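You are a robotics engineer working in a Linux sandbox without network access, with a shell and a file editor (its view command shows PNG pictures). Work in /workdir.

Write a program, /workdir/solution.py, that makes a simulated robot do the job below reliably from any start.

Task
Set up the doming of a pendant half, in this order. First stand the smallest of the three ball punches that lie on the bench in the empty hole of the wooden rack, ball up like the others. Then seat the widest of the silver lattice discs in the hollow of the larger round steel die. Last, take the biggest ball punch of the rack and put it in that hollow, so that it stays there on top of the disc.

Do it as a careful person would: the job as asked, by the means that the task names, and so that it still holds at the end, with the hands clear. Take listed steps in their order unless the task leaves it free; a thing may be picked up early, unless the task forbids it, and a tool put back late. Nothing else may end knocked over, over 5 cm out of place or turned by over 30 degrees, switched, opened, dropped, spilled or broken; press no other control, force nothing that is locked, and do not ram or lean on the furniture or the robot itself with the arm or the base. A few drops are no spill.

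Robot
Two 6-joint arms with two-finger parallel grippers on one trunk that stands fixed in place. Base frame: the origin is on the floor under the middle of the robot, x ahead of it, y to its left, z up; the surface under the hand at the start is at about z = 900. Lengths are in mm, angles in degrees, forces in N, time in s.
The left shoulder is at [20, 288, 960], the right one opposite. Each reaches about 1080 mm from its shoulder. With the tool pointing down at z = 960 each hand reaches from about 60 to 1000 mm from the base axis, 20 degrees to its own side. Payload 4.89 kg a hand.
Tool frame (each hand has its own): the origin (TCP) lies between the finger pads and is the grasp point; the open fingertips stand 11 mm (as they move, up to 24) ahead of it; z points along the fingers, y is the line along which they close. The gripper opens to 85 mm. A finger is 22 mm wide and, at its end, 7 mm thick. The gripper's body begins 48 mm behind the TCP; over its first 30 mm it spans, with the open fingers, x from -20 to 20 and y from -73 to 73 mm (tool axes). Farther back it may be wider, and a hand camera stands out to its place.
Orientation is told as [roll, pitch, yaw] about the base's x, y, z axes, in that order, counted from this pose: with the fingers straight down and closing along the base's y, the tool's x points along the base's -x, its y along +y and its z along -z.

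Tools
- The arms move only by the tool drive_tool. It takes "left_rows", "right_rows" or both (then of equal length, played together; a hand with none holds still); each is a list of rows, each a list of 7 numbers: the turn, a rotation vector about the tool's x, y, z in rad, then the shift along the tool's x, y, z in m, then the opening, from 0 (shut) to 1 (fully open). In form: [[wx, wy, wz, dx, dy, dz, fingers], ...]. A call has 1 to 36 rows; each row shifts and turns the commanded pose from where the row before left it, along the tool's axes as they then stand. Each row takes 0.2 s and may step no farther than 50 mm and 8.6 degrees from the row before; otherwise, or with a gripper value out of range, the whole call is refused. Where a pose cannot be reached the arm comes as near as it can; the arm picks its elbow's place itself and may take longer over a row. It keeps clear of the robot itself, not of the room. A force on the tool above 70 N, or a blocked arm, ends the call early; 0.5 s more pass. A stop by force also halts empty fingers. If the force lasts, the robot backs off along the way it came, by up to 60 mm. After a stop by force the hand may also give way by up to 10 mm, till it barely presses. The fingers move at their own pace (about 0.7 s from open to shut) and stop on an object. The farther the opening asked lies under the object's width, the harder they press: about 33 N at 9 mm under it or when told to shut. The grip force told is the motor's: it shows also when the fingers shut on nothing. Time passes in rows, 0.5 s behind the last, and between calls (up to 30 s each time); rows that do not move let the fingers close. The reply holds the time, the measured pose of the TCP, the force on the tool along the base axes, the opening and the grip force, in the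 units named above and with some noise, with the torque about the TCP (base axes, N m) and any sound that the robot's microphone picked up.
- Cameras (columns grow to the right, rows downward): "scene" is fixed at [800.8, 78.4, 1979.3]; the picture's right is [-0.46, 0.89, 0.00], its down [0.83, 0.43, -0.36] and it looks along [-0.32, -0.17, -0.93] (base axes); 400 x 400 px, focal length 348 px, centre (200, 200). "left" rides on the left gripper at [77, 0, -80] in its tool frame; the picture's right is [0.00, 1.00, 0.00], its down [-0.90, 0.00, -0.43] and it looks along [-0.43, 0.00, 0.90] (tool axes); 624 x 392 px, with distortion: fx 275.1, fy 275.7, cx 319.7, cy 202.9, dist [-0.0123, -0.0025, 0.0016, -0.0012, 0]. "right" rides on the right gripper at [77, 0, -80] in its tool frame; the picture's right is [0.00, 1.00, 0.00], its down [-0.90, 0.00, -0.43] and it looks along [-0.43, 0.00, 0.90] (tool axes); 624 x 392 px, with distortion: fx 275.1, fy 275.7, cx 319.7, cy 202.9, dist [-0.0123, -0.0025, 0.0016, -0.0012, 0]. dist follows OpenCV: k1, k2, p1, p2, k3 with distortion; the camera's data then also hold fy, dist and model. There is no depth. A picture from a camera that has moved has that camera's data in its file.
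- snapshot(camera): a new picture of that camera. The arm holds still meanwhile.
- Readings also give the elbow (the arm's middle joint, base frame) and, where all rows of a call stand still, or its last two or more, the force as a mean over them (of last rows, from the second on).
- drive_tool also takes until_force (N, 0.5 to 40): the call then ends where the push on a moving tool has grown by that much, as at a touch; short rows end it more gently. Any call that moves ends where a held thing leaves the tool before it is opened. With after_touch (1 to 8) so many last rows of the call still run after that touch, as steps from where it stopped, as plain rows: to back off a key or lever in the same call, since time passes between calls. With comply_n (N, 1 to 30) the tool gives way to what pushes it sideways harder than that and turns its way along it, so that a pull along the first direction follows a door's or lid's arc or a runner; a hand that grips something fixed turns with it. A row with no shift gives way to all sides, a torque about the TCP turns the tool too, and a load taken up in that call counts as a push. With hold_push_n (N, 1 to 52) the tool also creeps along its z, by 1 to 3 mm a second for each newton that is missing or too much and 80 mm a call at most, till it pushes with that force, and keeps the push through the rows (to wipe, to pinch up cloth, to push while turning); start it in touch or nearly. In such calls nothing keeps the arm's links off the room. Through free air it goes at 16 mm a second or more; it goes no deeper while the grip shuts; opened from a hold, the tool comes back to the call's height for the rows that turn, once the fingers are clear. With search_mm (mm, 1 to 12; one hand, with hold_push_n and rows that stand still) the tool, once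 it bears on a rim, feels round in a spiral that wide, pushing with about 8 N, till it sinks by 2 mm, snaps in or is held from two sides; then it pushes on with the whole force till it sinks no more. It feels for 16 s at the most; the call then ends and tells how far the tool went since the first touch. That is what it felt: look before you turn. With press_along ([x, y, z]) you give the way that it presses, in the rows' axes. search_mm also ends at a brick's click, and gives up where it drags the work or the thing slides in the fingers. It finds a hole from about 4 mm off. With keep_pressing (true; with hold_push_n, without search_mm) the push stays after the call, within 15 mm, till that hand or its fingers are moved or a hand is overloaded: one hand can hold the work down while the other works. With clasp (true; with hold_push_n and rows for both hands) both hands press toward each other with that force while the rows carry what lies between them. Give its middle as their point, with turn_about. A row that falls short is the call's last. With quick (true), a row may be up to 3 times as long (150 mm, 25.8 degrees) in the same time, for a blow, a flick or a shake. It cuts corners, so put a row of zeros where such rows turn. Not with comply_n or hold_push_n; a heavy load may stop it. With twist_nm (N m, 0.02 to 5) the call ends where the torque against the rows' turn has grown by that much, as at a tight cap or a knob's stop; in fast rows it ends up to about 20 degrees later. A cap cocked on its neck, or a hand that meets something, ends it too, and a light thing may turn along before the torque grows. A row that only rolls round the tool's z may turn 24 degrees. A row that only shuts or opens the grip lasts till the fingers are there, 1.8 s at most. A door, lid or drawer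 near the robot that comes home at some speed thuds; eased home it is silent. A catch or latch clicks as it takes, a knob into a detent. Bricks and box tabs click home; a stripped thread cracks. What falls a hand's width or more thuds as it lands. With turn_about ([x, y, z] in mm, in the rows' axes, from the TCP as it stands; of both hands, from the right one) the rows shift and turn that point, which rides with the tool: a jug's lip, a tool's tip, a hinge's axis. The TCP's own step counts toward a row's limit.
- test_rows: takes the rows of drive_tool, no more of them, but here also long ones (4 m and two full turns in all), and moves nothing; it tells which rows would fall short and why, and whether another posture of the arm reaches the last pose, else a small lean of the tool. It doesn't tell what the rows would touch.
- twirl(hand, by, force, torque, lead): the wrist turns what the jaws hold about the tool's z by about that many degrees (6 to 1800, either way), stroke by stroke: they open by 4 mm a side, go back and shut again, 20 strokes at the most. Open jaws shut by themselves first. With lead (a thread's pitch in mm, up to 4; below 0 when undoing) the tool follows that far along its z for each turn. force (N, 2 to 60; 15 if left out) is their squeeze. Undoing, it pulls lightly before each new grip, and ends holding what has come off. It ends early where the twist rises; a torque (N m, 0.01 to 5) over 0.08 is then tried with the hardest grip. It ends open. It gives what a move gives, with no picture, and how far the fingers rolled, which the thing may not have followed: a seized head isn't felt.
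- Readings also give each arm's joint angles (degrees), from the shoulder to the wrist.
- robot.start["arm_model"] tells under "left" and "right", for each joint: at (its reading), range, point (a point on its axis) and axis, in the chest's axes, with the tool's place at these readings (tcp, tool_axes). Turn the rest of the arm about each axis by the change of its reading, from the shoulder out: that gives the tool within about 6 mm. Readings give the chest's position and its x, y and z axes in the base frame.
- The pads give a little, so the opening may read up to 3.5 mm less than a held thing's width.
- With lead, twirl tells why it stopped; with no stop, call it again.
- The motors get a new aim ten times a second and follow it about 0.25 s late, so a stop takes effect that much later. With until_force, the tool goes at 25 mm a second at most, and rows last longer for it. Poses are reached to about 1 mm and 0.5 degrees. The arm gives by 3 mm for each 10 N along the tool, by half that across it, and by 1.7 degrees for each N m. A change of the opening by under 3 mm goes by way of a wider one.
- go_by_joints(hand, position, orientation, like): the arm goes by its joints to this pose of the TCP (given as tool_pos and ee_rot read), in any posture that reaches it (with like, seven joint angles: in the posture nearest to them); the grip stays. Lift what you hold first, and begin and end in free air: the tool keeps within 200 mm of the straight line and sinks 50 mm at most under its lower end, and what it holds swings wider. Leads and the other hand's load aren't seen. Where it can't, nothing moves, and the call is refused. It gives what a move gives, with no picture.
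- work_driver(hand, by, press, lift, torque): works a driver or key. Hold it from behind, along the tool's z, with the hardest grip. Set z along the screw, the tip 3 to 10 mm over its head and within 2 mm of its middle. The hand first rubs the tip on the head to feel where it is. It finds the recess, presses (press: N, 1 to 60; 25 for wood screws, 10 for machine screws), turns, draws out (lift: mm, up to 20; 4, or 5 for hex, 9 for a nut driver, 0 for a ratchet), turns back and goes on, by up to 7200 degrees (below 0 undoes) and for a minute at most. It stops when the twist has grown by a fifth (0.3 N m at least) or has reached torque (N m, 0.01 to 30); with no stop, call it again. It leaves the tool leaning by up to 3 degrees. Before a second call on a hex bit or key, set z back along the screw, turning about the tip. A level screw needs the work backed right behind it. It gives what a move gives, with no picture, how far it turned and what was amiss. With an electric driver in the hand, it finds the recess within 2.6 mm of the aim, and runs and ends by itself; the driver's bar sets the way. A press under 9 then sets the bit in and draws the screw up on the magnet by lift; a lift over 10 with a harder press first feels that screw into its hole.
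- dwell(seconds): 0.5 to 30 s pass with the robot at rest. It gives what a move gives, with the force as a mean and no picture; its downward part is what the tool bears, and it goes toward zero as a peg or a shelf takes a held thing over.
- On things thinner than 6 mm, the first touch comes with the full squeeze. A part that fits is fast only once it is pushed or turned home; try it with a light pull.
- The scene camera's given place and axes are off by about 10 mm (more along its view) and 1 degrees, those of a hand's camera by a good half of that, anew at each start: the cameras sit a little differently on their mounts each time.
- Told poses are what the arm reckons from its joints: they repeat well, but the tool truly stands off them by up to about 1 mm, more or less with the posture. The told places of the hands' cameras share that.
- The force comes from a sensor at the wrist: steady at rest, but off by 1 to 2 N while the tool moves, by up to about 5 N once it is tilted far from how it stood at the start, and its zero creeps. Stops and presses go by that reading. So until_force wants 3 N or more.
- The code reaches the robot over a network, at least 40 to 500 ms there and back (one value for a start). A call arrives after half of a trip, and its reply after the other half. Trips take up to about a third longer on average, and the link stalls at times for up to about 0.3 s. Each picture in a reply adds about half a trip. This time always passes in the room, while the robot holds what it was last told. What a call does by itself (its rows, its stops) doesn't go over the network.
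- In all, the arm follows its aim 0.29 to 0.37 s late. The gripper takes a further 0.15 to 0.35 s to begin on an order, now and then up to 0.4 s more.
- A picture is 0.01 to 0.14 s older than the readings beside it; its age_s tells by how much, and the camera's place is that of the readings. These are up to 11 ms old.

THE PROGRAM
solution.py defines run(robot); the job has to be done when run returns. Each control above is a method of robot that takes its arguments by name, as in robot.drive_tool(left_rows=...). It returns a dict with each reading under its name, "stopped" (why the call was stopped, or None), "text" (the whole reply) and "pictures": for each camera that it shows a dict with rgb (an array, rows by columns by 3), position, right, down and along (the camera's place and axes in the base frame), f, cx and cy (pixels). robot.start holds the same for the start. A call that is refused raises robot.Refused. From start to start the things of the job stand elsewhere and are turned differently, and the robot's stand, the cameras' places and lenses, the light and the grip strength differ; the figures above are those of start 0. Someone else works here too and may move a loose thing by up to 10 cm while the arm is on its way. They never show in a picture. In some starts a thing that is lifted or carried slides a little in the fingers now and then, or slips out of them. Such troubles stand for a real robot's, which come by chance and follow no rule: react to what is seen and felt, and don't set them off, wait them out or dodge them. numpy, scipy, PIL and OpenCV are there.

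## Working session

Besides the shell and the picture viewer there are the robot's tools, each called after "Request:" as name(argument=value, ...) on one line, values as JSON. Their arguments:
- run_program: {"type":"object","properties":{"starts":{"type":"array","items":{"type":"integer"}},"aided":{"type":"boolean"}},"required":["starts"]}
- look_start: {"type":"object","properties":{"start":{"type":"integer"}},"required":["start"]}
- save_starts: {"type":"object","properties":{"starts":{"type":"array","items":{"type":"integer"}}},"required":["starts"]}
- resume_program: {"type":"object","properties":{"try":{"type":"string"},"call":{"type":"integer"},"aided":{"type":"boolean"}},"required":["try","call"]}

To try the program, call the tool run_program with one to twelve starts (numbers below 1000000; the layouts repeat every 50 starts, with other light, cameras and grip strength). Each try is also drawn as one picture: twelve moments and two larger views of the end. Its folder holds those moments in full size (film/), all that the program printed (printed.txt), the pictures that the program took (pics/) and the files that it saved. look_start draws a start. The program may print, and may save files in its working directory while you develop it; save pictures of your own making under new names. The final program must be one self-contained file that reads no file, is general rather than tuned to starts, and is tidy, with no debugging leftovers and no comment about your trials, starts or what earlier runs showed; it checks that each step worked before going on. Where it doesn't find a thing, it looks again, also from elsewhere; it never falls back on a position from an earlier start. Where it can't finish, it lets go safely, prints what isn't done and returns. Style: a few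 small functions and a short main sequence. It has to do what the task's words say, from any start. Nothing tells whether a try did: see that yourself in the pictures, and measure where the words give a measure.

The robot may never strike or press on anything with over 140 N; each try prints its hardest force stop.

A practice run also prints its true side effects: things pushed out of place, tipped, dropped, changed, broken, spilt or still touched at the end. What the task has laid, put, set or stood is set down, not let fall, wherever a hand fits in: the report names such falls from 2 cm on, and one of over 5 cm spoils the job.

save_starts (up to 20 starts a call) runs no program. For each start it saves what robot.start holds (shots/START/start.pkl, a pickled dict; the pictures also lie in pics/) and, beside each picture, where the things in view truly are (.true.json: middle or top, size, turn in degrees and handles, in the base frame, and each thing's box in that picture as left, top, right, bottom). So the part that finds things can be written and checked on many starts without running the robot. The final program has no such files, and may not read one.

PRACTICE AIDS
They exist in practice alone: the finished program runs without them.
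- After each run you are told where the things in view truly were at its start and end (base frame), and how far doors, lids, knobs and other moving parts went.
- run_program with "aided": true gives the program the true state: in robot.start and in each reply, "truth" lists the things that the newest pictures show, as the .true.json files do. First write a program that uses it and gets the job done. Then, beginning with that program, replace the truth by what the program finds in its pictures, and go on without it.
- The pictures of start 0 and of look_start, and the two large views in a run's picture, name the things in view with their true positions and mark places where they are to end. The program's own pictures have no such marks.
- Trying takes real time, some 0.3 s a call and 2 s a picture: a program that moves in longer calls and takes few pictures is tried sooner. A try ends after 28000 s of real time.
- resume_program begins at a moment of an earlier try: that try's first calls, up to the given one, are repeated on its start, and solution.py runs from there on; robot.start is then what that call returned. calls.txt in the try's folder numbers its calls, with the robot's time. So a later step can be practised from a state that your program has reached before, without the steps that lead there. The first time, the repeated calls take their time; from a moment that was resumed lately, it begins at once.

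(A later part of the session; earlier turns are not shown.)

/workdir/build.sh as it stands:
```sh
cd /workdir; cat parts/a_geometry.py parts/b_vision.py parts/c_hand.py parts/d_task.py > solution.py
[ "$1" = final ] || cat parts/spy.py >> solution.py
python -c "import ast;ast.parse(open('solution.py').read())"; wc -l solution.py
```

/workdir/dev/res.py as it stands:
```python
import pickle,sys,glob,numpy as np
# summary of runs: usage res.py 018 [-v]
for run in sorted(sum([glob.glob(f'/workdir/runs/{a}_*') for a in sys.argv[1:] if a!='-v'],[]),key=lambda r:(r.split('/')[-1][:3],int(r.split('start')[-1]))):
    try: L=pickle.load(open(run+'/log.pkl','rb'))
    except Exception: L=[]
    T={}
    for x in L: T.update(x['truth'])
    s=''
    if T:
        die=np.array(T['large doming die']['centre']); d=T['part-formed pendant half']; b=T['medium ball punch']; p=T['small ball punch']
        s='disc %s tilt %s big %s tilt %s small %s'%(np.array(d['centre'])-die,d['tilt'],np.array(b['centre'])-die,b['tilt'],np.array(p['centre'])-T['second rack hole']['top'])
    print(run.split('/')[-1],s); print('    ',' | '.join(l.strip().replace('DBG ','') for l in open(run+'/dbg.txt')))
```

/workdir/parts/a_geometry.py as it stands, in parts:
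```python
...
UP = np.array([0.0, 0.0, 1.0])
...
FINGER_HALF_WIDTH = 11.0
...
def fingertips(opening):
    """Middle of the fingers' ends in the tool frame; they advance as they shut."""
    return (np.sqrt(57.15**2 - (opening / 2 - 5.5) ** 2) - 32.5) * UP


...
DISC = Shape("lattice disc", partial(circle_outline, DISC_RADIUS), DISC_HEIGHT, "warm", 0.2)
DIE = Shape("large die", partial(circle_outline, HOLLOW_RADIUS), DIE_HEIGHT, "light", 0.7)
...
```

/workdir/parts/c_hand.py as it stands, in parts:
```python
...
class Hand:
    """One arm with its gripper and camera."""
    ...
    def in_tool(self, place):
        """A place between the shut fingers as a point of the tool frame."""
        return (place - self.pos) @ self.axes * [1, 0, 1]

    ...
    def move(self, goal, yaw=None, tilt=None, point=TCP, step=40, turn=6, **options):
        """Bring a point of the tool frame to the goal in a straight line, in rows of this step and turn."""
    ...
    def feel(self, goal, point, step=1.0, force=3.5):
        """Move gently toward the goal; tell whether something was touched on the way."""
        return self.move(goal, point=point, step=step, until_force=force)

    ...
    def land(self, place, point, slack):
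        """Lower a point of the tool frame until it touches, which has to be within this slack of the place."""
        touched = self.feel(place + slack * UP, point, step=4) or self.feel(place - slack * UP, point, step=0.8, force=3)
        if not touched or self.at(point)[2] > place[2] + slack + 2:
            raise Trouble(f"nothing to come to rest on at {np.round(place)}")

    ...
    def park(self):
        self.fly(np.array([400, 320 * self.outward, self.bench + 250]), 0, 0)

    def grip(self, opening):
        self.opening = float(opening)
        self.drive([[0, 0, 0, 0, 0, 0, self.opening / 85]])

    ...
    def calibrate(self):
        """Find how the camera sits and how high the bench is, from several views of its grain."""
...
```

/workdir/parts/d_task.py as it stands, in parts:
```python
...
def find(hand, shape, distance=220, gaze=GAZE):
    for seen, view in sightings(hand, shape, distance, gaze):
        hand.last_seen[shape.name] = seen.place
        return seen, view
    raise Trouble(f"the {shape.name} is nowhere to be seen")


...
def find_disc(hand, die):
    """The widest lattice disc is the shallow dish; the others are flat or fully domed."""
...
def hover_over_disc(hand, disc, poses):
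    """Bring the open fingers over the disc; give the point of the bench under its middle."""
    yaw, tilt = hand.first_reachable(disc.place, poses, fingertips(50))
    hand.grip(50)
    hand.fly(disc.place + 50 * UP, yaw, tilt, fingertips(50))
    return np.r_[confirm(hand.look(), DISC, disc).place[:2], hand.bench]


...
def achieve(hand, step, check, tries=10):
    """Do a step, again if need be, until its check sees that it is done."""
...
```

Request:
run_program(starts=[9,34,108,110,112,114], aided=true)

```text
start 9: the program ran to its end; ended at 377 s after 223 calls; force stops 0; side effects: none; picture: runs/037_start9/film.png
truly, at the start (base frame, mm): small ball punch middle [380.0, 100.0, 910.0], turned -90.0 degrees; second rack hole top [510.0, 268.0, 908.0], turned -90.0 degrees; part-formed pendant half middle [475.0, -119.0, 902.0], turned -154.0 degrees; large doming die hollow top [800.0, -250.0, 943.0], turned -90.0 degrees; medium ball punch middle [510.0, 216.0, 955.0], turned -90.0 degrees; large doming die middle [800.0, -250.0, 937.0], turned -90.0 degrees; medium doming die middle [510.0, 20.0, 926.0], turned -90.0 degrees; smaller ball punch middle [510.0, 320.0, 952.0], turned -90.0 degrees; slim ball punch middle [510.0, 372.0, 951.0], turned -90.0 degrees; punch rack middle [510.0, 320.0, 920.0], turned -90.0 degrees
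truly, at the end (base frame, mm): small ball punch middle [510.0, 269.0, 953.0], turned -176.0 degrees; second rack hole top [510.0, 268.0, 908.0], turned -90.0 degrees; large doming die hollow top [800.0, -250.0, 943.0], turned -90.0 degrees; medium ball punch middle [817.0, -267.0, 979.0], turned -135.0 degrees; large doming die middle [800.0, -250.0, 937.0], turned -90.0 degrees; smaller ball punch middle [510.0, 320.0, 952.0], turned -90.0 degrees; slim ball punch middle [510.0, 372.0, 951.0], turned -90.0 degrees; smallest ball punch middle [510.0, 424.0, 950.0], turned -90.0 degrees; punch rack middle [510.0, 320.0, 920.0], turned -90.0 degrees; binding wire spool middle [510.0, -475.0, 925.0], turned -90.0 degrees; silver ring middle [493.0, -563.0, 906.0], turned -90.0 degrees; hand file middle [580.0, -575.0, 911.0], turned -86.0 degrees; silver ring middle [517.0, -563.0, 906.0], turned -90.0 degrees; rawhide mallet middle [664.0, 330.0, 914.0], turned -82.0 degrees; silver ring middle [485.0, -587.0, 906.0], turned -90.0 degrees; parts dish middle [505.0, -580.0, 909.0], turned -90.0 degrees
truly, parts that move: kitchen scale tare button slides from 0 (shut) to 2 (open) mm: -0 at the start, -0 to -0 on the way, -0 at the end; chain-nose pliers handle turns from 0 (shut) to 28 (open) degrees: 0 at the start, 0 to 0 on the way, 0 at the end
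calls 223 pictures 52 time 376.6

start 34: the program ran to its end; ended at 392 s after 223 calls; force stops 0; side effects: none; picture: runs/037_start34/film.png
truly, at the start (base frame, mm): small ball punch middle [430.0, 100.0, 910.0], turned -90.0 degrees; second rack hole top [560.0, 268.0, 908.0], turned -90.0 degrees; part-formed pendant half middle [632.0, -395.0, 902.0], turned -109.0 degrees; large doming die hollow top [617.0, -275.0, 943.0], turned 119.0 degrees; medium ball punch middle [560.0, 216.0, 955.0], turned -90.0 degrees; large doming die middle [617.0, -275.0, 937.0], turned 119.0 degrees; binding wire spool middle [560.0, -475.0, 925.0], turned -90.0 degrees; medium doming die middle [560.0, 20.0, 926.0], turned -90.0 degrees; smaller ball punch middle [560.0, 320.0, 952.0], turned -90.0 degrees; hand file middle [630.0, -575.0, 911.0], turned -86.0 degrees; silver ring middle [543.0, -563.0, 906.0], turned -90.0 degrees; silver ring middle [567.0, -563.0, 906.0], turned -90.0 degrees; parts dish middle [555.0, -580.0, 909.0], turned -90.0 degrees; silver ring middle [535.0, -587.0, 906.0], turned -90.0 degrees; punch rack middle [560.0, 320.0, 920.0], turned -90.0 degrees; slim ball punch middle [560.0, 372.0, 951.0], turned -90.0 degrees
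truly, at the end (base frame, mm): small ball punch middle [561.0, 268.0, 953.0], turned 178.0 degrees; second rack hole top [560.0, 268.0, 908.0], turned -90.0 degrees; part-formed pendant half middle [616.0, -274.0, 949.0], turned -168.0 degrees; large doming die hollow top [617.0, -275.0, 943.0], turned 119.0 degrees; medium ball punch middle [634.0, -292.0, 979.0], turned -135.0 degrees; large doming die middle [617.0, -275.0, 937.0], turned 119.0 degrees; smaller ball punch middle [560.0, 320.0, 952.0], turned -90.0 degrees; slim ball punch middle [560.0, 372.0, 951.0], turned -90.0 degrees; smallest ball punch middle [560.0, 424.0, 950.0], turned -90.0 degrees; punch rack middle [560.0, 320.0, 920.0], turned -90.0 degrees; binding wire spool middle [560.0, -475.0, 925.0], turned -90.0 degrees; silver ring middle [543.0, -563.0, 906.0], turned -90.0 degrees; silver ring middle [567.0, -563.0, 906.0], turned -90.0 degrees; hand file middle [630.0, -575.0, 911.0], turned -86.0 degrees; silver ring middle [535.0, -587.0, 906.0], turned -90.0 degrees; parts dish middle [555.0, -580.0, 909.0], turned -90.0 degrees
truly, parts that move: kitchen scale tare button slides from 0 (shut) to 2 (open) mm: -0 at the start, -0 to -0 on the way, -0 at the end; chain-nose pliers handle turns from 0 (shut) to 28 (open) degrees: 0 at the start, 0 to 0 on the way, 0 at the end
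calls 223 pictures 55 time 391.9

start 108: the program ran to its end; ended at 357 s after 217 calls; force stops 0; side effects: none; picture: runs/037_start108/film.png
truly, at the start (base frame, mm): small ball punch middle [480.0, 150.0, 910.0], turned -90.0 degrees; second rack hole top [610.0, 318.0, 908.0], turned -90.0 degrees; part-formed pendant half middle [545.0, -218.0, 902.0], turned 128.0 degrees; large doming die hollow top [900.0, -200.0, 943.0], turned -90.0 degrees; medium ball punch middle [610.0, 266.0, 955.0], turned -90.0 degrees; large doming die middle [900.0, -200.0, 937.0], turned -90.0 degrees; smaller ball punch middle [610.0, 370.0, 952.0], turned -90.0 degrees; slim ball punch middle [610.0, 422.0, 951.0], turned -90.0 degrees; binding wire spool middle [610.0, -425.0, 925.0], turned -90.0 degrees; punch rack middle [610.0, 370.0, 920.0], turned -90.0 degrees; medium doming die middle [610.0, 70.0, 926.0], turned -90.0 degrees; smallest ball punch middle [610.0, 474.0, 950.0], turned -90.0 degrees
truly, at the end (base frame, mm): small ball punch middle [609.0, 318.0, 953.0], turned -177.0 degrees; second rack hole top [610.0, 318.0, 908.0], turned -90.0 degrees; part-formed pendant half middle [899.0, -200.0, 949.0], turned 125.0 degrees; large doming die hollow top [900.0, -200.0, 943.0], turned -90.0 degrees; medium ball punch middle [917.0, -215.0, 978.0], turned -135.0 degrees; large doming die middle [900.0, -200.0, 937.0], turned -90.0 degrees; smaller ball punch middle [610.0, 370.0, 952.0], turned -90.0 degrees; slim ball punch middle [610.0, 422.0, 951.0], turned -90.0 degrees; punch rack middle [610.0, 370.0, 920.0], turned -90.0 degrees; binding wire spool middle [610.0, -425.0, 925.0], turned -90.0 degrees; smallest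 ball punch middle [610.0, 474.0, 950.0], turned -90.0 degrees; silver ring middle [593.0, -513.0, 906.0], turned -90.0 degrees; silver ring middle [585.0, -537.0, 906.0], turned -90.0 degrees; silver ring middle [617.0, -513.0, 906.0], turned -90.0 degrees; parts dish middle [605.0, -530.0, 909.0], turned -90.0 degrees; silver ring middle [605.0, -551.0, 906.0], turned -90.0 degrees
truly, parts that move: chain-nose pliers handle turns from 0 (shut) to 28 (open) degrees: 0 at the start, 0 to 0 on the way, 0 at the end; kitchen scale tare button slides from 0 (shut) to 2 (open) mm: -0 at the start, -0 to -0 on the way, -0 at the end
calls 217 pictures 53 time 356.9

start 110: the program ran to its end; ended at 349 s after 216 calls; force stops 0; side effects: none; picture: runs/037_start110/film.png
truly, at the start (base frame, mm): small ball punch middle [480.0, 150.0, 910.0], turned -90.0 degrees; second rack hole top [610.0, 318.0, 908.0], turned -90.0 degrees; part-formed pendant half middle [596.0, -85.0, 902.0], turned -2.0 degrees; large doming die hollow top [900.0, -200.0, 943.0], turned -90.0 degrees; medium ball punch middle [610.0, 266.0, 955.0], turned -90.0 degrees; large doming die middle [900.0, -200.0, 937.0], turned -90.0 degrees; smaller ball punch middle [610.0, 370.0, 952.0], turned -90.0 degrees; medium doming die middle [610.0, 70.0, 926.0], turned -90.0 degrees; slim ball punch middle [610.0, 422.0, 951.0], turned -90.0 degrees; punch rack middle [610.0, 370.0, 920.0], turned -90.0 degrees; smallest ball punch middle [610.0, 474.0, 950.0], turned -90.0 degrees; binding wire spool middle [610.0, -425.0, 925.0], turned -90.0 degrees; blued steel bar middle [786.0, -92.0, 907.0], turned 89.0 degrees; chain-nose pliers handle middle [786.0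, -145.0, 904.0], turned to 0.0 degrees (shut 0.0, open 28.0)
truly, at the end (base frame, mm): small ball punch middle [611.0, 318.0, 953.0], turned 167.0 degrees; second rack hole top [610.0, 318.0, 908.0], turned -90.0 degrees; large doming die hollow top [900.0, -200.0, 943.0], turned -90.0 degrees; medium ball punch middle [918.0, -218.0, 980.0], turned -137.0 degrees; large doming die middle [900.0, -200.0, 937.0], turned -90.0 degrees; smaller ball punch middle [610.0, 370.0, 952.0], turned -90.0 degrees; slim ball punch middle [610.0, 422.0, 951.0], turned -90.0 degrees; punch rack middle [610.0, 370.0, 920.0], turned -90.0 degrees; binding wire spool middle [610.0, -425.0, 925.0], turned -90.0 degrees; smallest ball punch middle [610.0, 474.0, 950.0], turned -90.0 degrees; silver ring middle [593.0, -513.0, 906.0], turned -90.0 degrees; silver ring middle [585.0, -537.0, 906.0], turned -90.0 degrees; silver ring middle [617.0, -513.0, 906.0], turned -90.0 degrees; parts dish middle [605.0, -530.0, 909.0], turned -90.0 degrees; silver ring middle [605.0, -551.0, 906.0], turned -90.0 degrees; hand file middle [680.0, -525.0, 911.0], turned -86.0 degrees
truly, parts that move: chain-nose pliers handle turns from 0 (shut) to 28 (open) degrees: 0 at the start, 0 to 0 on the way, 0 at the end; kitchen scale tare button slides from 0 (shut) to 2 (open) mm: -0 at the start, -0 to -0 on the way, -0 at the end
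calls 216 pictures 53 time 348.8

start 112: the program ran to its end; ended at 361 s after 225 calls; force stops 0; side effects: none; picture: runs/037_start112/film.png
truly, at the start (base frame, mm): small ball punch middle [480.0, 100.0, 910.0], turned -90.0 degrees; second rack hole top [610.0, 268.0, 908.0], turned -90.0 degrees; part-formed pendant half middle [714.0, -169.0, 902.0], turned -150.0 degrees; large doming die hollow top [900.0, -250.0, 943.0], turned -90.0 degrees; medium ball punch middle [610.0, 216.0, 955.0], turned -90.0 degrees; large doming die middle [900.0, -250.0, 937.0], turned -90.0 degrees; smaller ball punch middle [610.0, 320.0, 952.0], turned -90.0 degrees; slim ball punch middle [610.0, 372.0, 951.0], turned -90.0 degrees; punch rack middle [610.0, 320.0, 920.0], turned -90.0 degrees; smallest ball punch middle [610.0, 424.0, 950.0], turned -90.0 degrees; medium doming die middle [610.0, 20.0, 926.0], turned -90.0 degrees; rawhide mallet middle [765.0, 330.0, 914.0], turned -82.0 degrees
truly, at the end (base frame, mm): small ball punch middle [611.0, 267.0, 953.0], turned 180.0 degrees; second rack hole top [610.0, 268.0, 908.0], turned -90.0 degrees; large doming die hollow top [900.0, -250.0, 943.0], turned -90.0 degrees; medium ball punch middle [917.0, -266.0, 979.0], turned -136.0 degrees; large doming die middle [900.0, -250.0, 937.0], turned -90.0 degrees; smaller ball punch middle [610.0, 320.0, 952.0], turned -90.0 degrees; slim ball punch middle [610.0, 372.0, 951.0], turned -90.0 degrees; smallest ball punch middle [610.0, 424.0, 950.0], turned -90.0 degrees; punch rack middle [610.0, 320.0, 920.0], turned -90.0 degrees; binding wire spool middle [610.0, -475.0, 925.0], turned -90.0 degrees; silver ring middle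 [593.0, -563.0, 906.0], turned -90.0 degrees; silver ring middle [585.0, -587.0, 906.0], turned -90.0 degrees; silver ring middle [617.0, -563.0, 906.0], turned -90.0 degrees; parts dish middle [605.0, -580.0, 909.0], turned -90.0 degrees; hand file middle [680.0, -575.0, 911.0], turned -86.0 degrees; silver ring middle [605.0, -601.0, 906.0], turned -90.0 degrees
truly, parts that move: kitchen scale tare button slides from 0 (shut) to 2 (open) mm: -0 at the start, -0 to -0 on the way, -0 at the end; chain-nose pliers handle turns from 0 (shut) to 28 (open) degrees: 0 at the start, 0 to 0 on the way, 0 at the end
calls 225 pictures 56 time 361.4

start 114: the program ran to its end; ended at 383 s after 222 calls; force stops 0; side effects: none; picture: runs/037_start114/film.png
truly, at the start (base frame, mm): small ball punch middle [480.0, 150.0, 910.0], turned -90.0 degrees; second rack hole top [610.0, 318.0, 908.0], turned -90.0 degrees; part-formed pendant half middle [643.0, -141.0, 902.0], turned -123.0 degrees; large doming die hollow top [900.0, -200.0, 943.0], turned -90.0 degrees; medium ball punch middle [610.0, 266.0, 955.0], turned -90.0 degrees; large doming die middle [900.0, -200.0, 937.0], turned -90.0 degrees; binding wire spool middle [610.0, -425.0, 925.0], turned -90.0 degrees; medium doming die middle [610.0, 70.0, 926.0], turned -90.0 degrees
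truly, at the end (base frame, mm): small ball punch middle [610.0, 319.0, 953.0], turned 176.0 degrees; second rack hole top [610.0, 318.0, 908.0], turned -90.0 degrees; part-formed pendant half middle [900.0, -200.0, 949.0], turned -124.0 degrees; large doming die hollow top [900.0, -200.0, 943.0], turned -90.0 degrees; medium ball punch middle [915.0, -216.0, 978.0], turned -136.0 degrees; large doming die middle [900.0, -200.0, 937.0], turned -90.0 degrees; smaller ball punch middle [610.0, 370.0, 952.0], turned -90.0 degrees; slim ball punch middle [610.0, 422.0, 951.0], turned -90.0 degrees; punch rack middle [610.0, 370.0, 920.0], turned -90.0 degrees; binding wire spool middle [610.0, -425.0, 925.0], turned -90.0 degrees; smallest ball punch middle [610.0, 474.0, 950.0], turned -90.0 degrees; silver ring middle [593.0, -513.0, 906.0], turned -90.0 degrees; silver ring middle [585.0, -537.0, 906.0], turned -90.0 degrees; silver ring middle [617.0, -513.0, 906.0], turned -90.0 degrees; parts dish middle [605.0, -530.0, 909.0], turned -90.0 degrees; silver ring middle [605.0, -551.0, 906.0], turned -90.0 degrees
truly, parts that move: chain-nose pliers handle turns from 0 (shut) to 28 (open) degrees: 0 at the start, 0 to 0 on the way, 0 at the end; kitchen scale tare button slides from 0 (shut) to 2 (open) mm: -0 at the start, -0 to -0 on the way, -0 at the end
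calls 222 pictures 55 time 382.5
```

```bash
cd /workdir && python dev/res.py 037
```

```text
037_start9 disc [ 0.  1. 12.] tilt 2 big [ 17. -17.  42.] tilt 60 small [ 0.  1. 45.]
     depth 0.0 | [call 80 t 127] stopped: stopped in row 10 (left hand): it sank and bears again, or is held from two sides; the commanded pose is now the measured one | depth 31.9 | stands 0.37 1.0 | sag [ 475. -118.  904.] 3.5 | seated 1.0 0.264 2.5 | seated 1.0 0.26 2.5 | seated 1.0 0.251 1.3 | racked 1.0 | ball [ 0.8 -1.6 -0.6] | rests 0.61 | The doming is set up.
037_start34 disc [-1.  1. 12.] tilt 2 big [ 17. -17.  42.] tilt 61 small [ 1.  0. 45.]
     depth -1.0 | [call 80 t 141] stopped: stopped in row 10 (left hand): it sank and bears again, or is held from two sides; the commanded pose is now the measured one | depth 31.0 | stands 0.42 1.0 | sag [ 559. -475.  904.] 0.0 | sag [ 632. -395.  904.] 3.5 | seated 1.0 0.213 1.3 | seated 1.0 0.208 1.2 | seated 1.0 0.215 1.3 | racked 1.0 | ball [ 1.4 -1.1 -0.8] | rests 0.53 | The doming is set up.
037_start108 disc [-1.  0. 12.] tilt 1 big [ 17. -15.  41.] tilt 62 small [-1.  0. 45.]
     depth 0.3 | [call 83 t 134] stopped: stopped in row 10 (left hand): it sank and bears again, or is held from two sides; the commanded pose is now the measured one | depth 32.5 | stands 0.41 1.0 | sag [ 546. -218.  904.] 3.5 | seated 0.84 0.188 0.5 | seated 0.83 0.185 0.5 | seated 0.83 0.19 0.5 | racked 1.0 | ball [ 0.6  0.2 -0.3] | rests 0.61 | The doming is set up.
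037_start110 disc [-1.  0. 12.] tilt 1 big [ 18. -18.  43.] tilt 59 small [ 1.  0. 45.]
     depth 31.4 | depth 31.4 | stands 0.41 1.0 | sag [596. -85. 904.] 3.5 | seated 0.87 0.248 0.8 | seated 0.87 0.238 0.7 | seated 0.86 0.242 0.7 | racked 1.0 | ball [0.9 0.2 3.3] | rests 0.7 | The doming is set up.
037_start112 disc [-1.  0. 12.] tilt 2 big [ 17. -16.  42.] tilt 61 small [ 1. -1. 45.]
     depth 31.1 | depth 31.1 | stands 0.36 1.0 | sag [ 609. -476.  904.] 0.0 | sag [ 714. -169.  904.] 3.5 | seated 0.96 0.25 0.6 | seated 0.95 0.254 0.6 | seated 0.97 0.248 0.7 | racked 1.0 | ball [ 0.6 -0.5 -0.7] | rests 0.58 | The doming is set up.
037_start114 disc [ 0.  0. 12.] tilt 0 big [ 15. -16.  41.] tilt 63 small [ 0.  1. 45.]
     depth 30.7 | depth 30.7 | stands 0.4 1.0 | sag [ 642. -140.  903.] 4.0 | seated 0.82 0.22 0.7 | seated 0.83 0.219 0.8 | seated 0.83 0.218 0.7 | racked 1.0 | ball [-0.  -0.2 -1.4] | rests 0.87 | The doming is set up.
```

View /workdir/runs/037_start110/film.png

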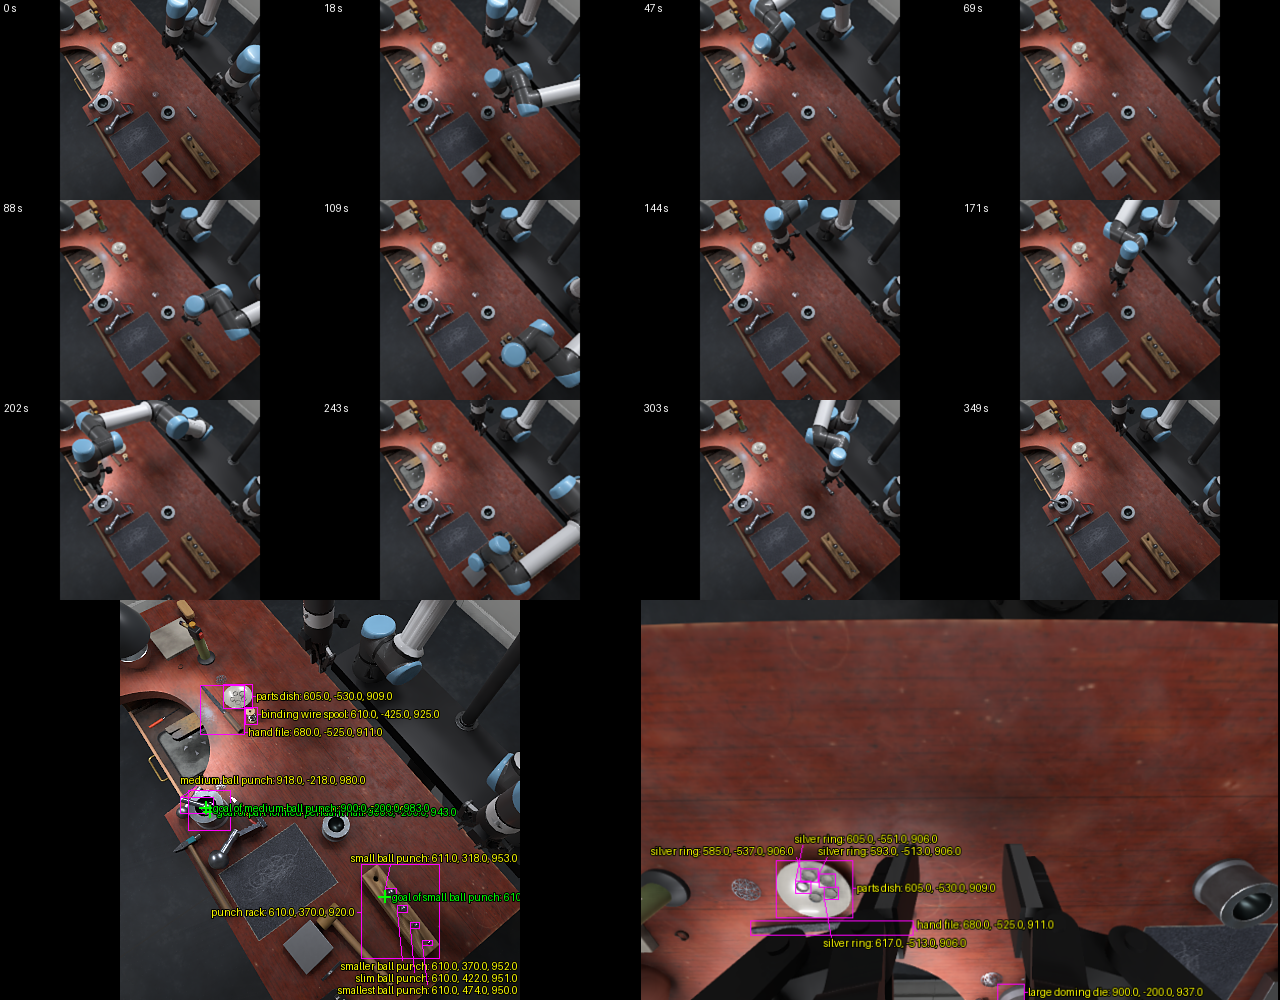

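```bash
cd /workdir && cp -r parts parts_v037 && cat > parts/probe2.py <<'EOF'


def run(robot):
    h = Hand(robot, "right", {})
    h.calibrate(); h.park()
    die, _ = find(h, DIE)
    disc, yaws, _ = find_disc(h, die.place)
    def corner(w, t): return fingertips(w) + [np.sign(t) * FINGER_HALF_WIDTH, 0, 0]
    foot = hover_over_disc(h, disc, [(y, 36) for y in yaws if abs(y) < 50])
    h.land(foot, corner(50, 1), 5); h.grip(32)
    pt = h.in_tool(foot); h.move(foot + 130 * UP, point=pt, step=10); foot = np.array([470, -125, 900.]); h.move(foot + 130 * UP, 0, -64, pt)
    h.move(foot + 30 * UP, 0, -64, pt, step=10)
    h.feel(foot + 15 * UP, pt, step=0.8, force=3); h.grip(55); h.move(h.pos + 50 * UP, step=10)
    h.park(); h.has_dropped = True; h.last_seen[DISC.name] = foot
    print('FLIPPED at call', robot.n)
    print(achieve(h, lay_disc_in_die, look_into_die))
EOF
cat parts/a_geometry.py parts/b_vision.py parts/c_hand.py parts/d_task.py parts/probe2.py parts/spy.py > solution.py
```

```text
(no output)
```

Request:
run_program(starts=[9,108,114], aided=true)

```text
start 9: the program ran to its end; ended at 1729 s after 1168 calls; force stops 0; side effects: none; picture: runs/038_start9/film.png
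truly, at the start (base frame, mm): small ball punch middle [380.0, 100.0, 910.0], turned -90.0 degrees; second rack hole top [510.0, 268.0, 908.0], turned -90.0 degrees; part-formed pendant half middle [475.0, -119.0, 902.0], turned -154.0 degrees; large doming die hollow top [800.0, -250.0, 943.0], turned -90.0 degrees; medium ball punch middle [510.0, 216.0, 955.0], turned -90.0 degrees; large doming die middle [800.0, -250.0, 937.0], turned -90.0 degrees; medium doming die middle [510.0, 20.0, 926.0], turned -90.0 degrees; smaller ball punch middle [510.0, 320.0, 952.0], turned -90.0 degrees; slim ball punch middle [510.0, 372.0, 951.0], turned -90.0 degrees; punch rack middle [510.0, 320.0, 920.0], turned -90.0 degrees
truly, at the end (base frame, mm): small ball punch middle [380.0, 100.0, 910.0], turned -90.0 degrees; second rack hole top [510.0, 268.0, 908.0], turned -90.0 degrees; part-formed pendant half middle [753.0, -191.0, 902.0], turned -31.0 degrees; large doming die hollow top [800.0, -250.0, 943.0], turned -90.0 degrees; medium ball punch middle [510.0, 216.0, 955.0], turned -90.0 degrees; large doming die middle [800.0, -250.0, 937.0], turned -90.0 degrees; largest ball punch middle [823.0, -118.0, 925.0], turned -27.0 degrees; swage block middle [732.0, -121.0, 926.0], turned 173.0 degrees; chain-nose pliers middle [714.0, -196.0, 905.0], turned -76.0 degrees; bench hammer middle [909.0, -83.0, 910.0], turned -90.0 degrees; chain-nose pliers handle middle [686.0, -195.0, 904.0], turned to 0.0 degrees (shut 0.0, open 28.0); large ball punch middle [839.0, -317.0, 916.0], turned -41.0 degrees; blued steel bar middle [686.0, -141.0, 907.0], turned 89.0 degrees; finished pendant half middle [732.0, -319.0, 904.0], turned -80.0 degrees; abrasive sheet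 middle [742.0, 43.0, 900.0], its own corners [[602.0, 158.0, 900.0], [602.0, -72.0, 901.0], [882.0, -72.0, 901.0], [882.0, 158.0, 900.0]], 100% lying open; medium doming die middle [510.0, 20.0, 926.0], turned -90.0 degrees
truly, parts that move: chain-nose pliers handle turns from 0 (shut) to 28 (open) degrees: 0 at the start, 0 to 0 on the way, 0 at the end; sweeps drawer slides from 0 (shut) to 260 (open) mm: 0 at the start, 0 to 0 on the way, 0 at the end; kitchen scale tare button slides from 0 (shut) to 2 (open) mm: -0 at the start, -0 to -0 on the way, -0 at the end
calls 1168 pictures 363 time 1728.5

start 108: the program ran to its end; ended at 1990 s after 1329 calls; force stops 0; side effects: none; picture: runs/038_start108/film.png
truly, at the start (base frame, mm): small ball punch middle [480.0, 150.0, 910.0], turned -90.0 degrees; second rack hole top [610.0, 318.0, 908.0], turned -90.0 degrees; part-formed pendant half middle [545.0, -218.0, 902.0], turned 128.0 degrees; large doming die hollow top [900.0, -200.0, 943.0], turned -90.0 degrees; medium ball punch middle [610.0, 266.0, 955.0], turned -90.0 degrees; large doming die middle [900.0, -200.0, 937.0], turned -90.0 degrees; smaller ball punch middle [610.0, 370.0, 952.0], turned -90.0 degrees; slim ball punch middle [610.0, 422.0, 951.0], turned -90.0 degrees; binding wire spool middle [610.0, -425.0, 925.0], turned -90.0 degrees; punch rack middle [610.0, 370.0, 920.0], turned -90.0 degrees; medium doming die middle [610.0, 70.0, 926.0], turned -90.0 degrees; smallest ball punch middle [610.0, 474.0, 950.0], turned -90.0 degrees
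truly, at the end (base frame, mm): small ball punch middle [480.0, 150.0, 910.0], turned -90.0 degrees; second rack hole top [610.0, 318.0, 908.0], turned -90.0 degrees; part-formed pendant half middle [902.0, -156.0, 977.0], turned 58.0 degrees; large doming die hollow top [900.0, -200.0, 943.0], turned -90.0 degrees; medium ball punch middle [610.0, 266.0, 955.0], turned -90.0 degrees; large doming die middle [900.0, -200.0, 937.0], turned -90.0 degrees; large ball punch middle [939.0, -267.0, 916.0], turned -41.0 degrees; finished pendant half middle [832.0, -269.0, 904.0], turned -80.0 degrees; largest ball punch middle [923.0, -68.0, 925.0], turned -27.0 degrees; swage block middle [832.0, -71.0, 926.0], turned 173.0 degrees; chain-nose pliers middle [814.0, -146.0, 905.0], turned -76.0 degrees; bench hammer middle [1009.0, -33.0, 910.0], turned -90.0 degrees; chain-nose pliers handle middle [786.0, -145.0, 904.0], turned to 0.0 degrees (shut 0.0, open 28.0); blued steel bar middle [786.0, -91.0, 907.0], turned 89.0 degrees; abrasive sheet middle [842.0, 93.0, 900.0], its own corners [[702.0, 208.0, 900.0], [702.0, -22.0, 901.0], [982.0, -22.0, 901.0], [982.0, 208.0, 900.0]], 100% lying open; smaller ball punch middle [610.0, 370.0, 952.0], turned -90.0 degrees
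truly, parts that move: chain-nose pliers handle turns from 0 (shut) to 28 (open) degrees: 0 at the start, 0 to 0 on the way, 0 at the end; kitchen scale tare button slides from 0 (shut) to 2 (open) mm: -0 at the start, -0 to -0 on the way, -0 at the end; spark button slides from 0 (shut) to 5 (open) mm: -0 at the start, -0 to -0 on the way, -0 at the end; sweeps drawer slides from 0 (shut) to 260 (open) mm: 0 at the start, 0 to 0 on the way, 0 at the end
calls 1329 pictures 418 time 1989.7

start 114: the program ran to its end; ended at 290 s after 174 calls; force stops 0; side effects: none; picture: runs/038_start114/film.png
truly, at the start (base frame, mm): small ball punch middle [480.0, 150.0, 910.0], turned -90.0 degrees; second rack hole top [610.0, 318.0, 908.0], turned -90.0 degrees; part-formed pendant half middle [643.0, -141.0, 902.0], turned -123.0 degrees; large doming die hollow top [900.0, -200.0, 943.0], turned -90.0 degrees; medium ball punch middle [610.0, 266.0, 955.0], turned -90.0 degrees; large doming die middle [900.0, -200.0, 937.0], turned -90.0 degrees; binding wire spool middle [610.0, -425.0, 925.0], turned -90.0 degrees; medium doming die middle [610.0, 70.0, 926.0], turned -90.0 degrees
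truly, at the end (base frame, mm): small ball punch middle [480.0, 150.0, 910.0], turned -90.0 degrees; second rack hole top [610.0, 318.0, 908.0], turned -90.0 degrees; part-formed pendant half middle [899.0, -198.0, 949.0], turned 137.0 degrees; large doming die hollow top [900.0, -200.0, 943.0], turned -90.0 degrees; medium ball punch middle [610.0, 266.0, 955.0], turned -90.0 degrees; large doming die middle [900.0, -200.0, 937.0], turned -90.0 degrees; large ball punch middle [939.0, -267.0, 916.0], turned -41.0 degrees; finished pendant half middle [832.0, -269.0, 904.0], turned -80.0 degrees; largest ball punch middle [923.0, -69.0, 925.0], turned -27.0 degrees; chain-nose pliers middle [814.0, -146.0, 905.0], turned -76.0 degrees; swage block middle [832.0, -71.0, 926.0], turned 173.0 degrees; bench hammer middle [1009.0, -33.0, 910.0], turned -90.0 degrees; chain-nose pliers handle middle [786.0, -145.0, 904.0], turned to 0.0 degrees (shut 0.0, open 28.0); blued steel bar middle [786.0, -92.0, 907.0], turned 89.0 degrees; abrasive sheet middle [842.0, 93.0, 900.0], its own corners [[702.0, 208.0, 900.0], [702.0, -22.0, 901.0], [982.0, -22.0, 901.0], [982.0, 208.0, 900.0]], 100% lying open; hand file middle [680.0, -525.0, 911.0], turned -86.0 degrees
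truly, parts that move: chain-nose pliers handle turns from 0 (shut) to 28 (open) degrees: 0 at the start, 0 to 0 on the way, 0 at the end
calls 174 pictures 36 time 289.5
```

```bash
cd /workdir && ls runs | tail -12 && for s in 114 9 108; do echo == $s; head -c 2500 runs/038_start$s/dbg.txt; done
```

```text
034_start9
035_start9
036_start9
037_start108
037_start110
037_start112
037_start114
037_start34
037_start9
038_start108
038_start114
038_start9
== 114
DBG sag [ 642. -140.  903.] 3.5
FLIPPED at call 68
DBG sag [ 487. -124.  903.] -3.0
DBG nip -12 38.3 0.1
DBG nip -8 38.3 0.1
DBG nip -4 37.7 0.0
DBG nip 0 39.7 3.4
Setback: the disc had to be turned over first
DBG seated 0.51 0.069 6.6
Setback: the hollow shows no disc
DBG sag [398.  32. 903.] 3.5
DBG seated 0.87 0.233 2.8
True
== 9
DBG sag [ 475. -118.  904.] 3.5
FLIPPED at call 62
DBG sag [ 490. -125.  904.] -3.5
DBG nip -12 38.1 0.0
DBG nip -8 38.4 0.1
   [call 97 t 153] stopped: stopped in row 2 (right hand): the held thing left the tool; the commanded pose is now the measured one
DBG nip -4 38.4 0.1
DBG nip 0 39.7 3.7
   [call 104 t 165] stopped: stopped in row 7 (right hand): the held thing left the tool; the commanded pose is now the measured one
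   [call 104] heard: thud
Setback: the lattice disc slipped out of the fingers
DBG seated 0.51 0.09 3.7
Setback: the hollow shows no disc
DBG sag [ 732. -318.  904.] -7.0
DBG sag [ 510. -473.  904.] 0.0
Setback: the dished lattice disc is nowhere to be seen
DBG seated 0.51 0.058 5.2
Setback: the hollow shows no disc
DBG sag [ 732. -318.  904.] -6.5
DBG sag [ 509. -472.  904.] 0.0
Setback: the dished lattice disc is nowhere to be seen
DBG seated 0.52 0.093 3.0
Setback: the hollow shows no disc
DBG sag [ 732. -318.  904.] -7.5
DBG sag [ 510. -474.  904.] 0.0
DBG sag [ 510. -474.  904.] 0.0
Setback: the dished lattice disc is nowhere to be seen
DBG seated 0.54 0.059 5.2
Setback: the hollow shows no disc
DBG sag [ 732. -318.  904.] -7.0
DBG sag [ 509. -474.  904.] 0.0
DBG sag [ 508. -471.  904.] 0.0
Setback: the dished lattice disc is nowhere to be seen
DBG seated 0.53 0.091 2.6
Setback: the hollow shows no disc
DBG sag [ 732. -318.  904.] -6.5
DBG sag [ 510. -473.  904.] 0.0
Setback: the dished lattice disc is nowhere to be seen
DBG seated 0.55 0.058 5.1
Setback: the hollow shows no disc
DBG sag [ 732. -317.  904.] -7.0
DBG sag [ 510. -472.  904.] 0.0
Setback: the dished lattice disc is nowhere to be seen
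DBG seated 0.5 0.086 2.0
Setback: the hollow shows no disc
DBG sag [ 732. -318.  904.] -7.0
DBG sag [ 511. -473.  904.] 0.0
Setback: the dished lattice disc is nowhere to be seen
DBG seated 0.53 0.057 5.6
Setback: the hollow shows no disc
DBG sag [ 733. -318.  904.] -7.0
DBG sag [ 510. -474.  904.] 0.0
DBG sag [ 509. -474.  904.] 0.0
Setback: the dished lattice disc is nowhere to be seen
DBG seated 0.51 0.053 6.6
Setback: the hollow shows no disc
DBG sag [ 732. -318.  904.] -7.0
DBG sag [ 510. -473.  904.] 0.0
Setback: the dished lattice disc is nowhere to be seen
DBG seated 0.51 0.094 3.2
Setback: the hollow shows no disc
False
== 108
DBG sag [ 546. -218.  904.] 3.5
FLIPPED at call 62
DBG sag [ 494. -126.  904.] -3.0
   [call 87 t 134] stopped: stopped in row 2 (right hand): the held thing left the tool; the commanded pose is now the measured one
DBG nip -12 38.0 0.0
DBG nip -8 38.0 0.1
DBG nip -4 39.6 4.4
   [call 100 t 156] stopped: stopped in row 1 (right hand): the held thing left the tool; the commanded pose is now the measured one
Setback: the lattice disc slipped out of the fingers
DBG seated 0.44 0.07 5.5
Setback: the hollow shows no disc
DBG sag [ 834. -269.  904.] -7.0
DBG sag [ 610. -428.  904.] 0.0
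DBG sag [ 609. -426.  904.] 0.0
DBG sag [620. 298. 904.] 0.0
DBG sag [ 612. -428.  904.] 0.0
Setback: the dished lattice disc is nowhere to be seen
DBG seated 0.44 0.071 5.8
Setback: the hollow shows no disc
DBG sag [ 834. -269.  904.] -7.0
DBG sag [ 610. -427.  904.] 0.0
DBG sag [ 609. -426.  904.] 0.0
DBG sag [619. 298. 904.] 0.0
Setback: the dished lattice disc is nowhere to be seen
DBG seated 0.46 0.071 5.9
Setback: the hollow shows no disc
DBG sag [ 834. -269.  904.] -6.5
DBG sag [ 610. -428.  904.] 0.0
DBG sag [ 609. -426.  904.] 0.0
DBG sag [619. 298. 904.] 0.0
Setback: the dished lattice disc is nowhere to be seen
DBG seated 0.43 0.068 6.4
Setback: the hollow shows no disc
DBG sag [ 834. -269.  904.] -7.5
DBG sag [ 610. -426.  904.] 0.0
DBG sag [ 610. -428.  904.] 0.0
DBG sag [619. 299. 904.] 0.0
Setback: the dished lattice disc is nowhere to be seen
DBG seated 0.45 0.072 6.0
Setback: the hollow shows no disc
DBG sag [ 833. -269.  904.] -6.5
DBG sag [ 610. -428.  904.] 0.0
DBG sag [ 609. -425.  904.] 0.0
DBG sag [620. 298. 904.] 0.0
Setback: the dished lattice disc is nowhere to be seen
DBG seated 0.46 0.069 7.3
Setback: the hollow shows no disc
DBG sag [ 834. -269.  904.] -6.5
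DBG sag [ 610. -429.  904.] 0.0
DBG sag [ 609. -425.  904.] 0.0
DBG sag [619. 298. 904.] 0.0
DBG sag [614. 262. 904.] 0.0
Setback: the dished lattice disc is nowhere to be seen
DBG seated 0.45 0.071 6.0
Setback: the hollow shows no disc
DBG sag [ 834. -269.  904.] -7.0
DBG sag [ 610. -428.  904.] 0.0
DBG sag [ 609. -425.  904.] 0.0
DBG sag [619. 298. 904.] 0.0
Setback: the dished lattice disc is nowhere to be seen
DBG seated 0.41 0.072 5.7
Setback: the hollow shows no disc
DBG sag [ 834. -269.  904.] -7.0
DBG sag [ 610. -428.  904.] 0.0
DBG sag [ 609. -425.  904.] 0.0
DBG sag [618. 300. 904.] 0.0
Setback: the dished lattice disc is nowhere to be seen
DBG seated 0.44 0.075 5.6
Setback: the hollow sho
```

```bash
cd /workdir && for s in 114 9 108; do echo == $s; grep -E "turn_disc|nip" runs/038_start$s/trace.txt | tail -12 | cut -c1-230; done
```

```text
== 114
109 t182.6 right move<turn_disc_over<lay_disc_in_die<attempt n2  pos [485.0, -124.4, 1010.6] rot [0.0, 0.0, 0.1] F [-0.2, -0.1, -0.6] w 39.7 g 3.8 
110 t185.4 right move<turn_disc_over<lay_disc_in_die<attempt n10  pos [894.0, -156.4, 1009.9] rot [0.0, -12.0, 0.1] F [-0.2, 0.3, -0.2] w 39.7 g 3.4 
111 t186.4 right move<turn_disc_over<lay_disc_in_die<attempt n1  pos [893.7, -156.4, 998.6] rot [0.0, -12.0, 0.1] F [-0.1, 0.3, -0.4] w 39.7 g 3.6 
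112 t187.8 right grip<release<turn_disc_over<lay_disc_in_die n1  pos [893.7, -156.3, 998.7] rot [0.0, -12.0, 0.1] F [0.4, 0.5, -0.1] w 48.7 g 0.0 
113 t188.9 right move<release<turn_disc_over<lay_disc_in_die n1  pos [893.7, -156.4, 998.7] rot [0.0, -12.0, 0.1] F [0.2, 0.5, 0.2] w 48.7 g 0.1 
114 t191.6 right move<turn_disc_over<lay_disc_in_die<attempt n9  pos [887.9, -155.7, 987.2] rot [0.1, -36.1, -0.2] F [0.8, 1.3, -0.6] w 48.7 g 0.0 
115 t193.0 right grip<take<turn_disc_over<lay_disc_in_die n1  pos [887.9, -155.7, 987.3] rot [0.0, -36.2, -0.2] F [0.8, 1.4, -0.5] w 40.0 g 12.4 
120 t203.8 right move<fly<put_down<turn_disc_over n18  pos [399.5, 34.2, 1049.6] rot [-0.8, 63.9, -90.4] F [1.2, 2.3, 2.8] w 40.0 g 12.6 
122 t211.1 right move<feel<put_down<turn_disc_over n11 {'until_force': 3.5} pos [399.9, 34.3, 935.8] rot [-0.4, 64.1, -90.6] F [1.3, 2.2, 2.6] w 40.0 g 13.3 
123 t213.8 right move<feel<put_down<turn_disc_over n19 {'until_force': 3.5} pos [399.9, 34.3, 929.0] rot [-0.4, 64.1, -90.6] F [1.9, 2.2, 3.1] w 40.0 g 13.0 stopped in row 10 (right hand): the force on the tool changed by as much 
124 t215.2 right grip<release<put_down<turn_disc_over n1  pos [399.9, 34.3, 929.0] rot [-0.4, 64.1, -90.6] F [1.6, 1.9, 2.1] w 58.9 g 0.0 
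125 t217.2 right move<release<put_down<turn_disc_over n6  pos [399.4, -10.1, 950.5] rot [0.6, 63.9, -90.2] F [1.6, 2.2, 2.1] w 58.9 g 0.1 
== 9
93 t146.0 right grip<nip_upturned_disc<turn_disc_over<lay_disc_in_die n1  pos [488.5, -125.0, 927.2] rot [0.0, 0.1, -7.8] F [1.1, 0.2, -0.5] w 52.4 g 0.0 
94 t146.9 right move<nip_upturned_disc<turn_disc_over<lay_disc_in_die n1  pos [488.4, -125.1, 928.3] rot [-0.1, -0.3, -4.2] F [0.6, 0.1, -0.9] w 52.4 g 0.1 
95 t150.5 right move<feel<nip_upturned_disc<turn_disc_over n13 {'until_force': 4} pos [488.3, -125.1, 920.5] rot [-0.1, -0.3, -4.3] F [1.3, -0.1, -0.1] w 52.4 g 0.0 stopped in row 13 (right hand): the force on the tool changed by 
96 t151.8 right grip<nip_upturned_disc<turn_disc_over<lay_disc_in_die n1  pos [488.5, -124.8, 922.5] rot [0.1, -0.4, -4.3] F [0.2, -0.2, 4.6] w 39.1 g 3.3 
97 t153.1 right move<feel<nip_upturned_disc<turn_disc_over n2 {'until_force': 3.5} pos [488.6, -125.0, 926.0] rot [-0.1, -0.3, -4.3] F [0.7, -0.2, -0.3] w 38.4 g 0.1 stopped in row 2 (right hand): the held thing left the tool; the
98 t154.5 right grip<nip_upturned_disc<turn_disc_over<lay_disc_in_die n1  pos [488.6, -125.0, 926.1] rot [-0.1, -0.3, -4.3] F [0.6, 0.1, -0.3] w 52.4 g 0.1 
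99 t155.4 right move<nip_upturned_disc<turn_disc_over<lay_disc_in_die n1  pos [488.2, -125.1, 928.4] rot [0.1, 0.1, 0.1] F [0.7, 0.0, -0.3] w 52.4 g 0.1 
100 t158.8 right move<feel<nip_upturned_disc<turn_disc_over n13 {'until_force': 4} pos [488.4, -124.6, 920.5] rot [0.0, 0.1, 0.1] F [0.9, -0.1, -0.1] w 52.4 g 0.1 stopped in row 13 (right hand): the force on the tool changed by as
101 t160.2 right grip<nip_upturned_disc<turn_disc_over<lay_disc_in_die n1  pos [488.2, -125.2, 922.4] rot [0.0, 0.1, 0.0] F [-0.1, -1.2, 4.5] w 39.7 g 3.2 
102 t161.3 right move<feel<nip_upturned_disc<turn_disc_over n2 {'until_force': 3.5} pos [488.4, -124.4, 927.6] rot [0.1, 0.1, 0.1] F [0.6, 0.2, -0.4] w 39.7 g 3.7 
103 t162.4 right move<turn_disc_over<lay_disc_in_die<attempt n2  pos [488.7, -125.0, 1012.4] rot [-0.2, -0.1, 0.1] F [0.6, 0.2, -0.8] w 39.1 g 2.6 
104 t164.7 right move<turn_disc_over<lay_disc_in_die<attempt n7  pos [765.2, -197.1, 1009.7] rot [-0.1, -10.2, 0.2] F [1.5, 0.5, -0.6] w 38.4 g 0.1 stopped in row 7 (right hand): the held thing left the tool; the commanded pose is
== 108
89 t136.3 right move<nip_upturned_disc<turn_disc_over<lay_disc_in_die n1  pos [491.3, -124.9, 928.4] rot [0.0, 0.1, -8.0] F [0.3, 0.1, -0.7] w 52.0 g 0.0 
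90 t139.4 right move<feel<nip_upturned_disc<turn_disc_over n13 {'until_force': 4} pos [492.5, -125.5, 920.6] rot [0.0, 0.1, -8.0] F [0.1, -0.3, 0.4] w 52.0 g 0.1 stopped in row 13 (right hand): the force on the tool changed by as 
91 t140.8 right grip<nip_upturned_disc<turn_disc_over<lay_disc_in_die n1  pos [492.9, -125.4, 923.4] rot [0.0, 0.1, -8.0] F [-0.2, -0.9, 5.6] w 38.3 g 1.7 
92 t141.9 right move<feel<nip_upturned_disc<turn_disc_over n2 {'until_force': 3.5} pos [492.1, -124.4, 927.9] rot [0.0, 0.1, -8.0] F [0.1, -0.3, -0.6] w 38.0 g 0.1 
93 t143.2 right grip<nip_upturned_disc<turn_disc_over<lay_disc_in_die n1  pos [492.1, -124.3, 927.8] rot [0.0, 0.1, -8.0] F [0.3, -0.5, -0.5] w 52.0 g 0.0 
94 t144.1 right move<nip_upturned_disc<turn_disc_over<lay_disc_in_die n1  pos [491.6, -126.1, 928.9] rot [0.0, 0.1, -3.7] F [0.3, 0.1, -0.2] w 52.0 g 0.1 
95 t147.2 right move<feel<nip_upturned_disc<turn_disc_over n13 {'until_force': 4} pos [491.6, -124.7, 920.6] rot [0.0, 0.1, -3.8] F [0.2, 0.0, 0.3] w 52.0 g 0.0 stopped in row 13 (right hand): the force on the tool changed by as m
96 t148.6 right grip<nip_upturned_disc<turn_disc_over<lay_disc_in_die n1  pos [491.9, -124.5, 922.6] rot [0.0, 0.1, -3.8] F [-0.5, -0.1, 4.6] w 40.0 g 4.2 
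97 t149.9 right move<feel<nip_upturned_disc<turn_disc_over n3 {'until_force': 3.5} pos [492.3, -125.3, 929.2] rot [0.0, 0.1, -3.8] F [-0.2, 0.1, -0.5] w 39.6 g 4.4 
98 t151.0 right move<turn_disc_over<lay_disc_in_die<attempt n2  pos [491.6, -125.4, 1010.7] rot [0.0, 0.1, -3.8] F [0.0, 0.0, -0.6] w 39.6 g 4.0 
99 t154.4 right move<turn_disc_over<lay_disc_in_die<attempt n9  pos [895.2, -156.9, 1013.9] rot [0.1, -12.2, 0.1] F [-0.1, 0.1, 0.0] w 39.6 g 3.8 
100 t156.5 right move<turn_disc_over<lay_disc_in_die<attempt n1  pos [896.0, -156.2, 998.8] rot [0.1, -12.2, 0.1] F [0.0, 0.1, 0.4] w 38.0 g 0.1 stopped in row 1 (right hand): the held thing left the tool; the commanded pose is no
```

```bash
cd /workdir && sh build.sh
```

```text
927 solution.py
```

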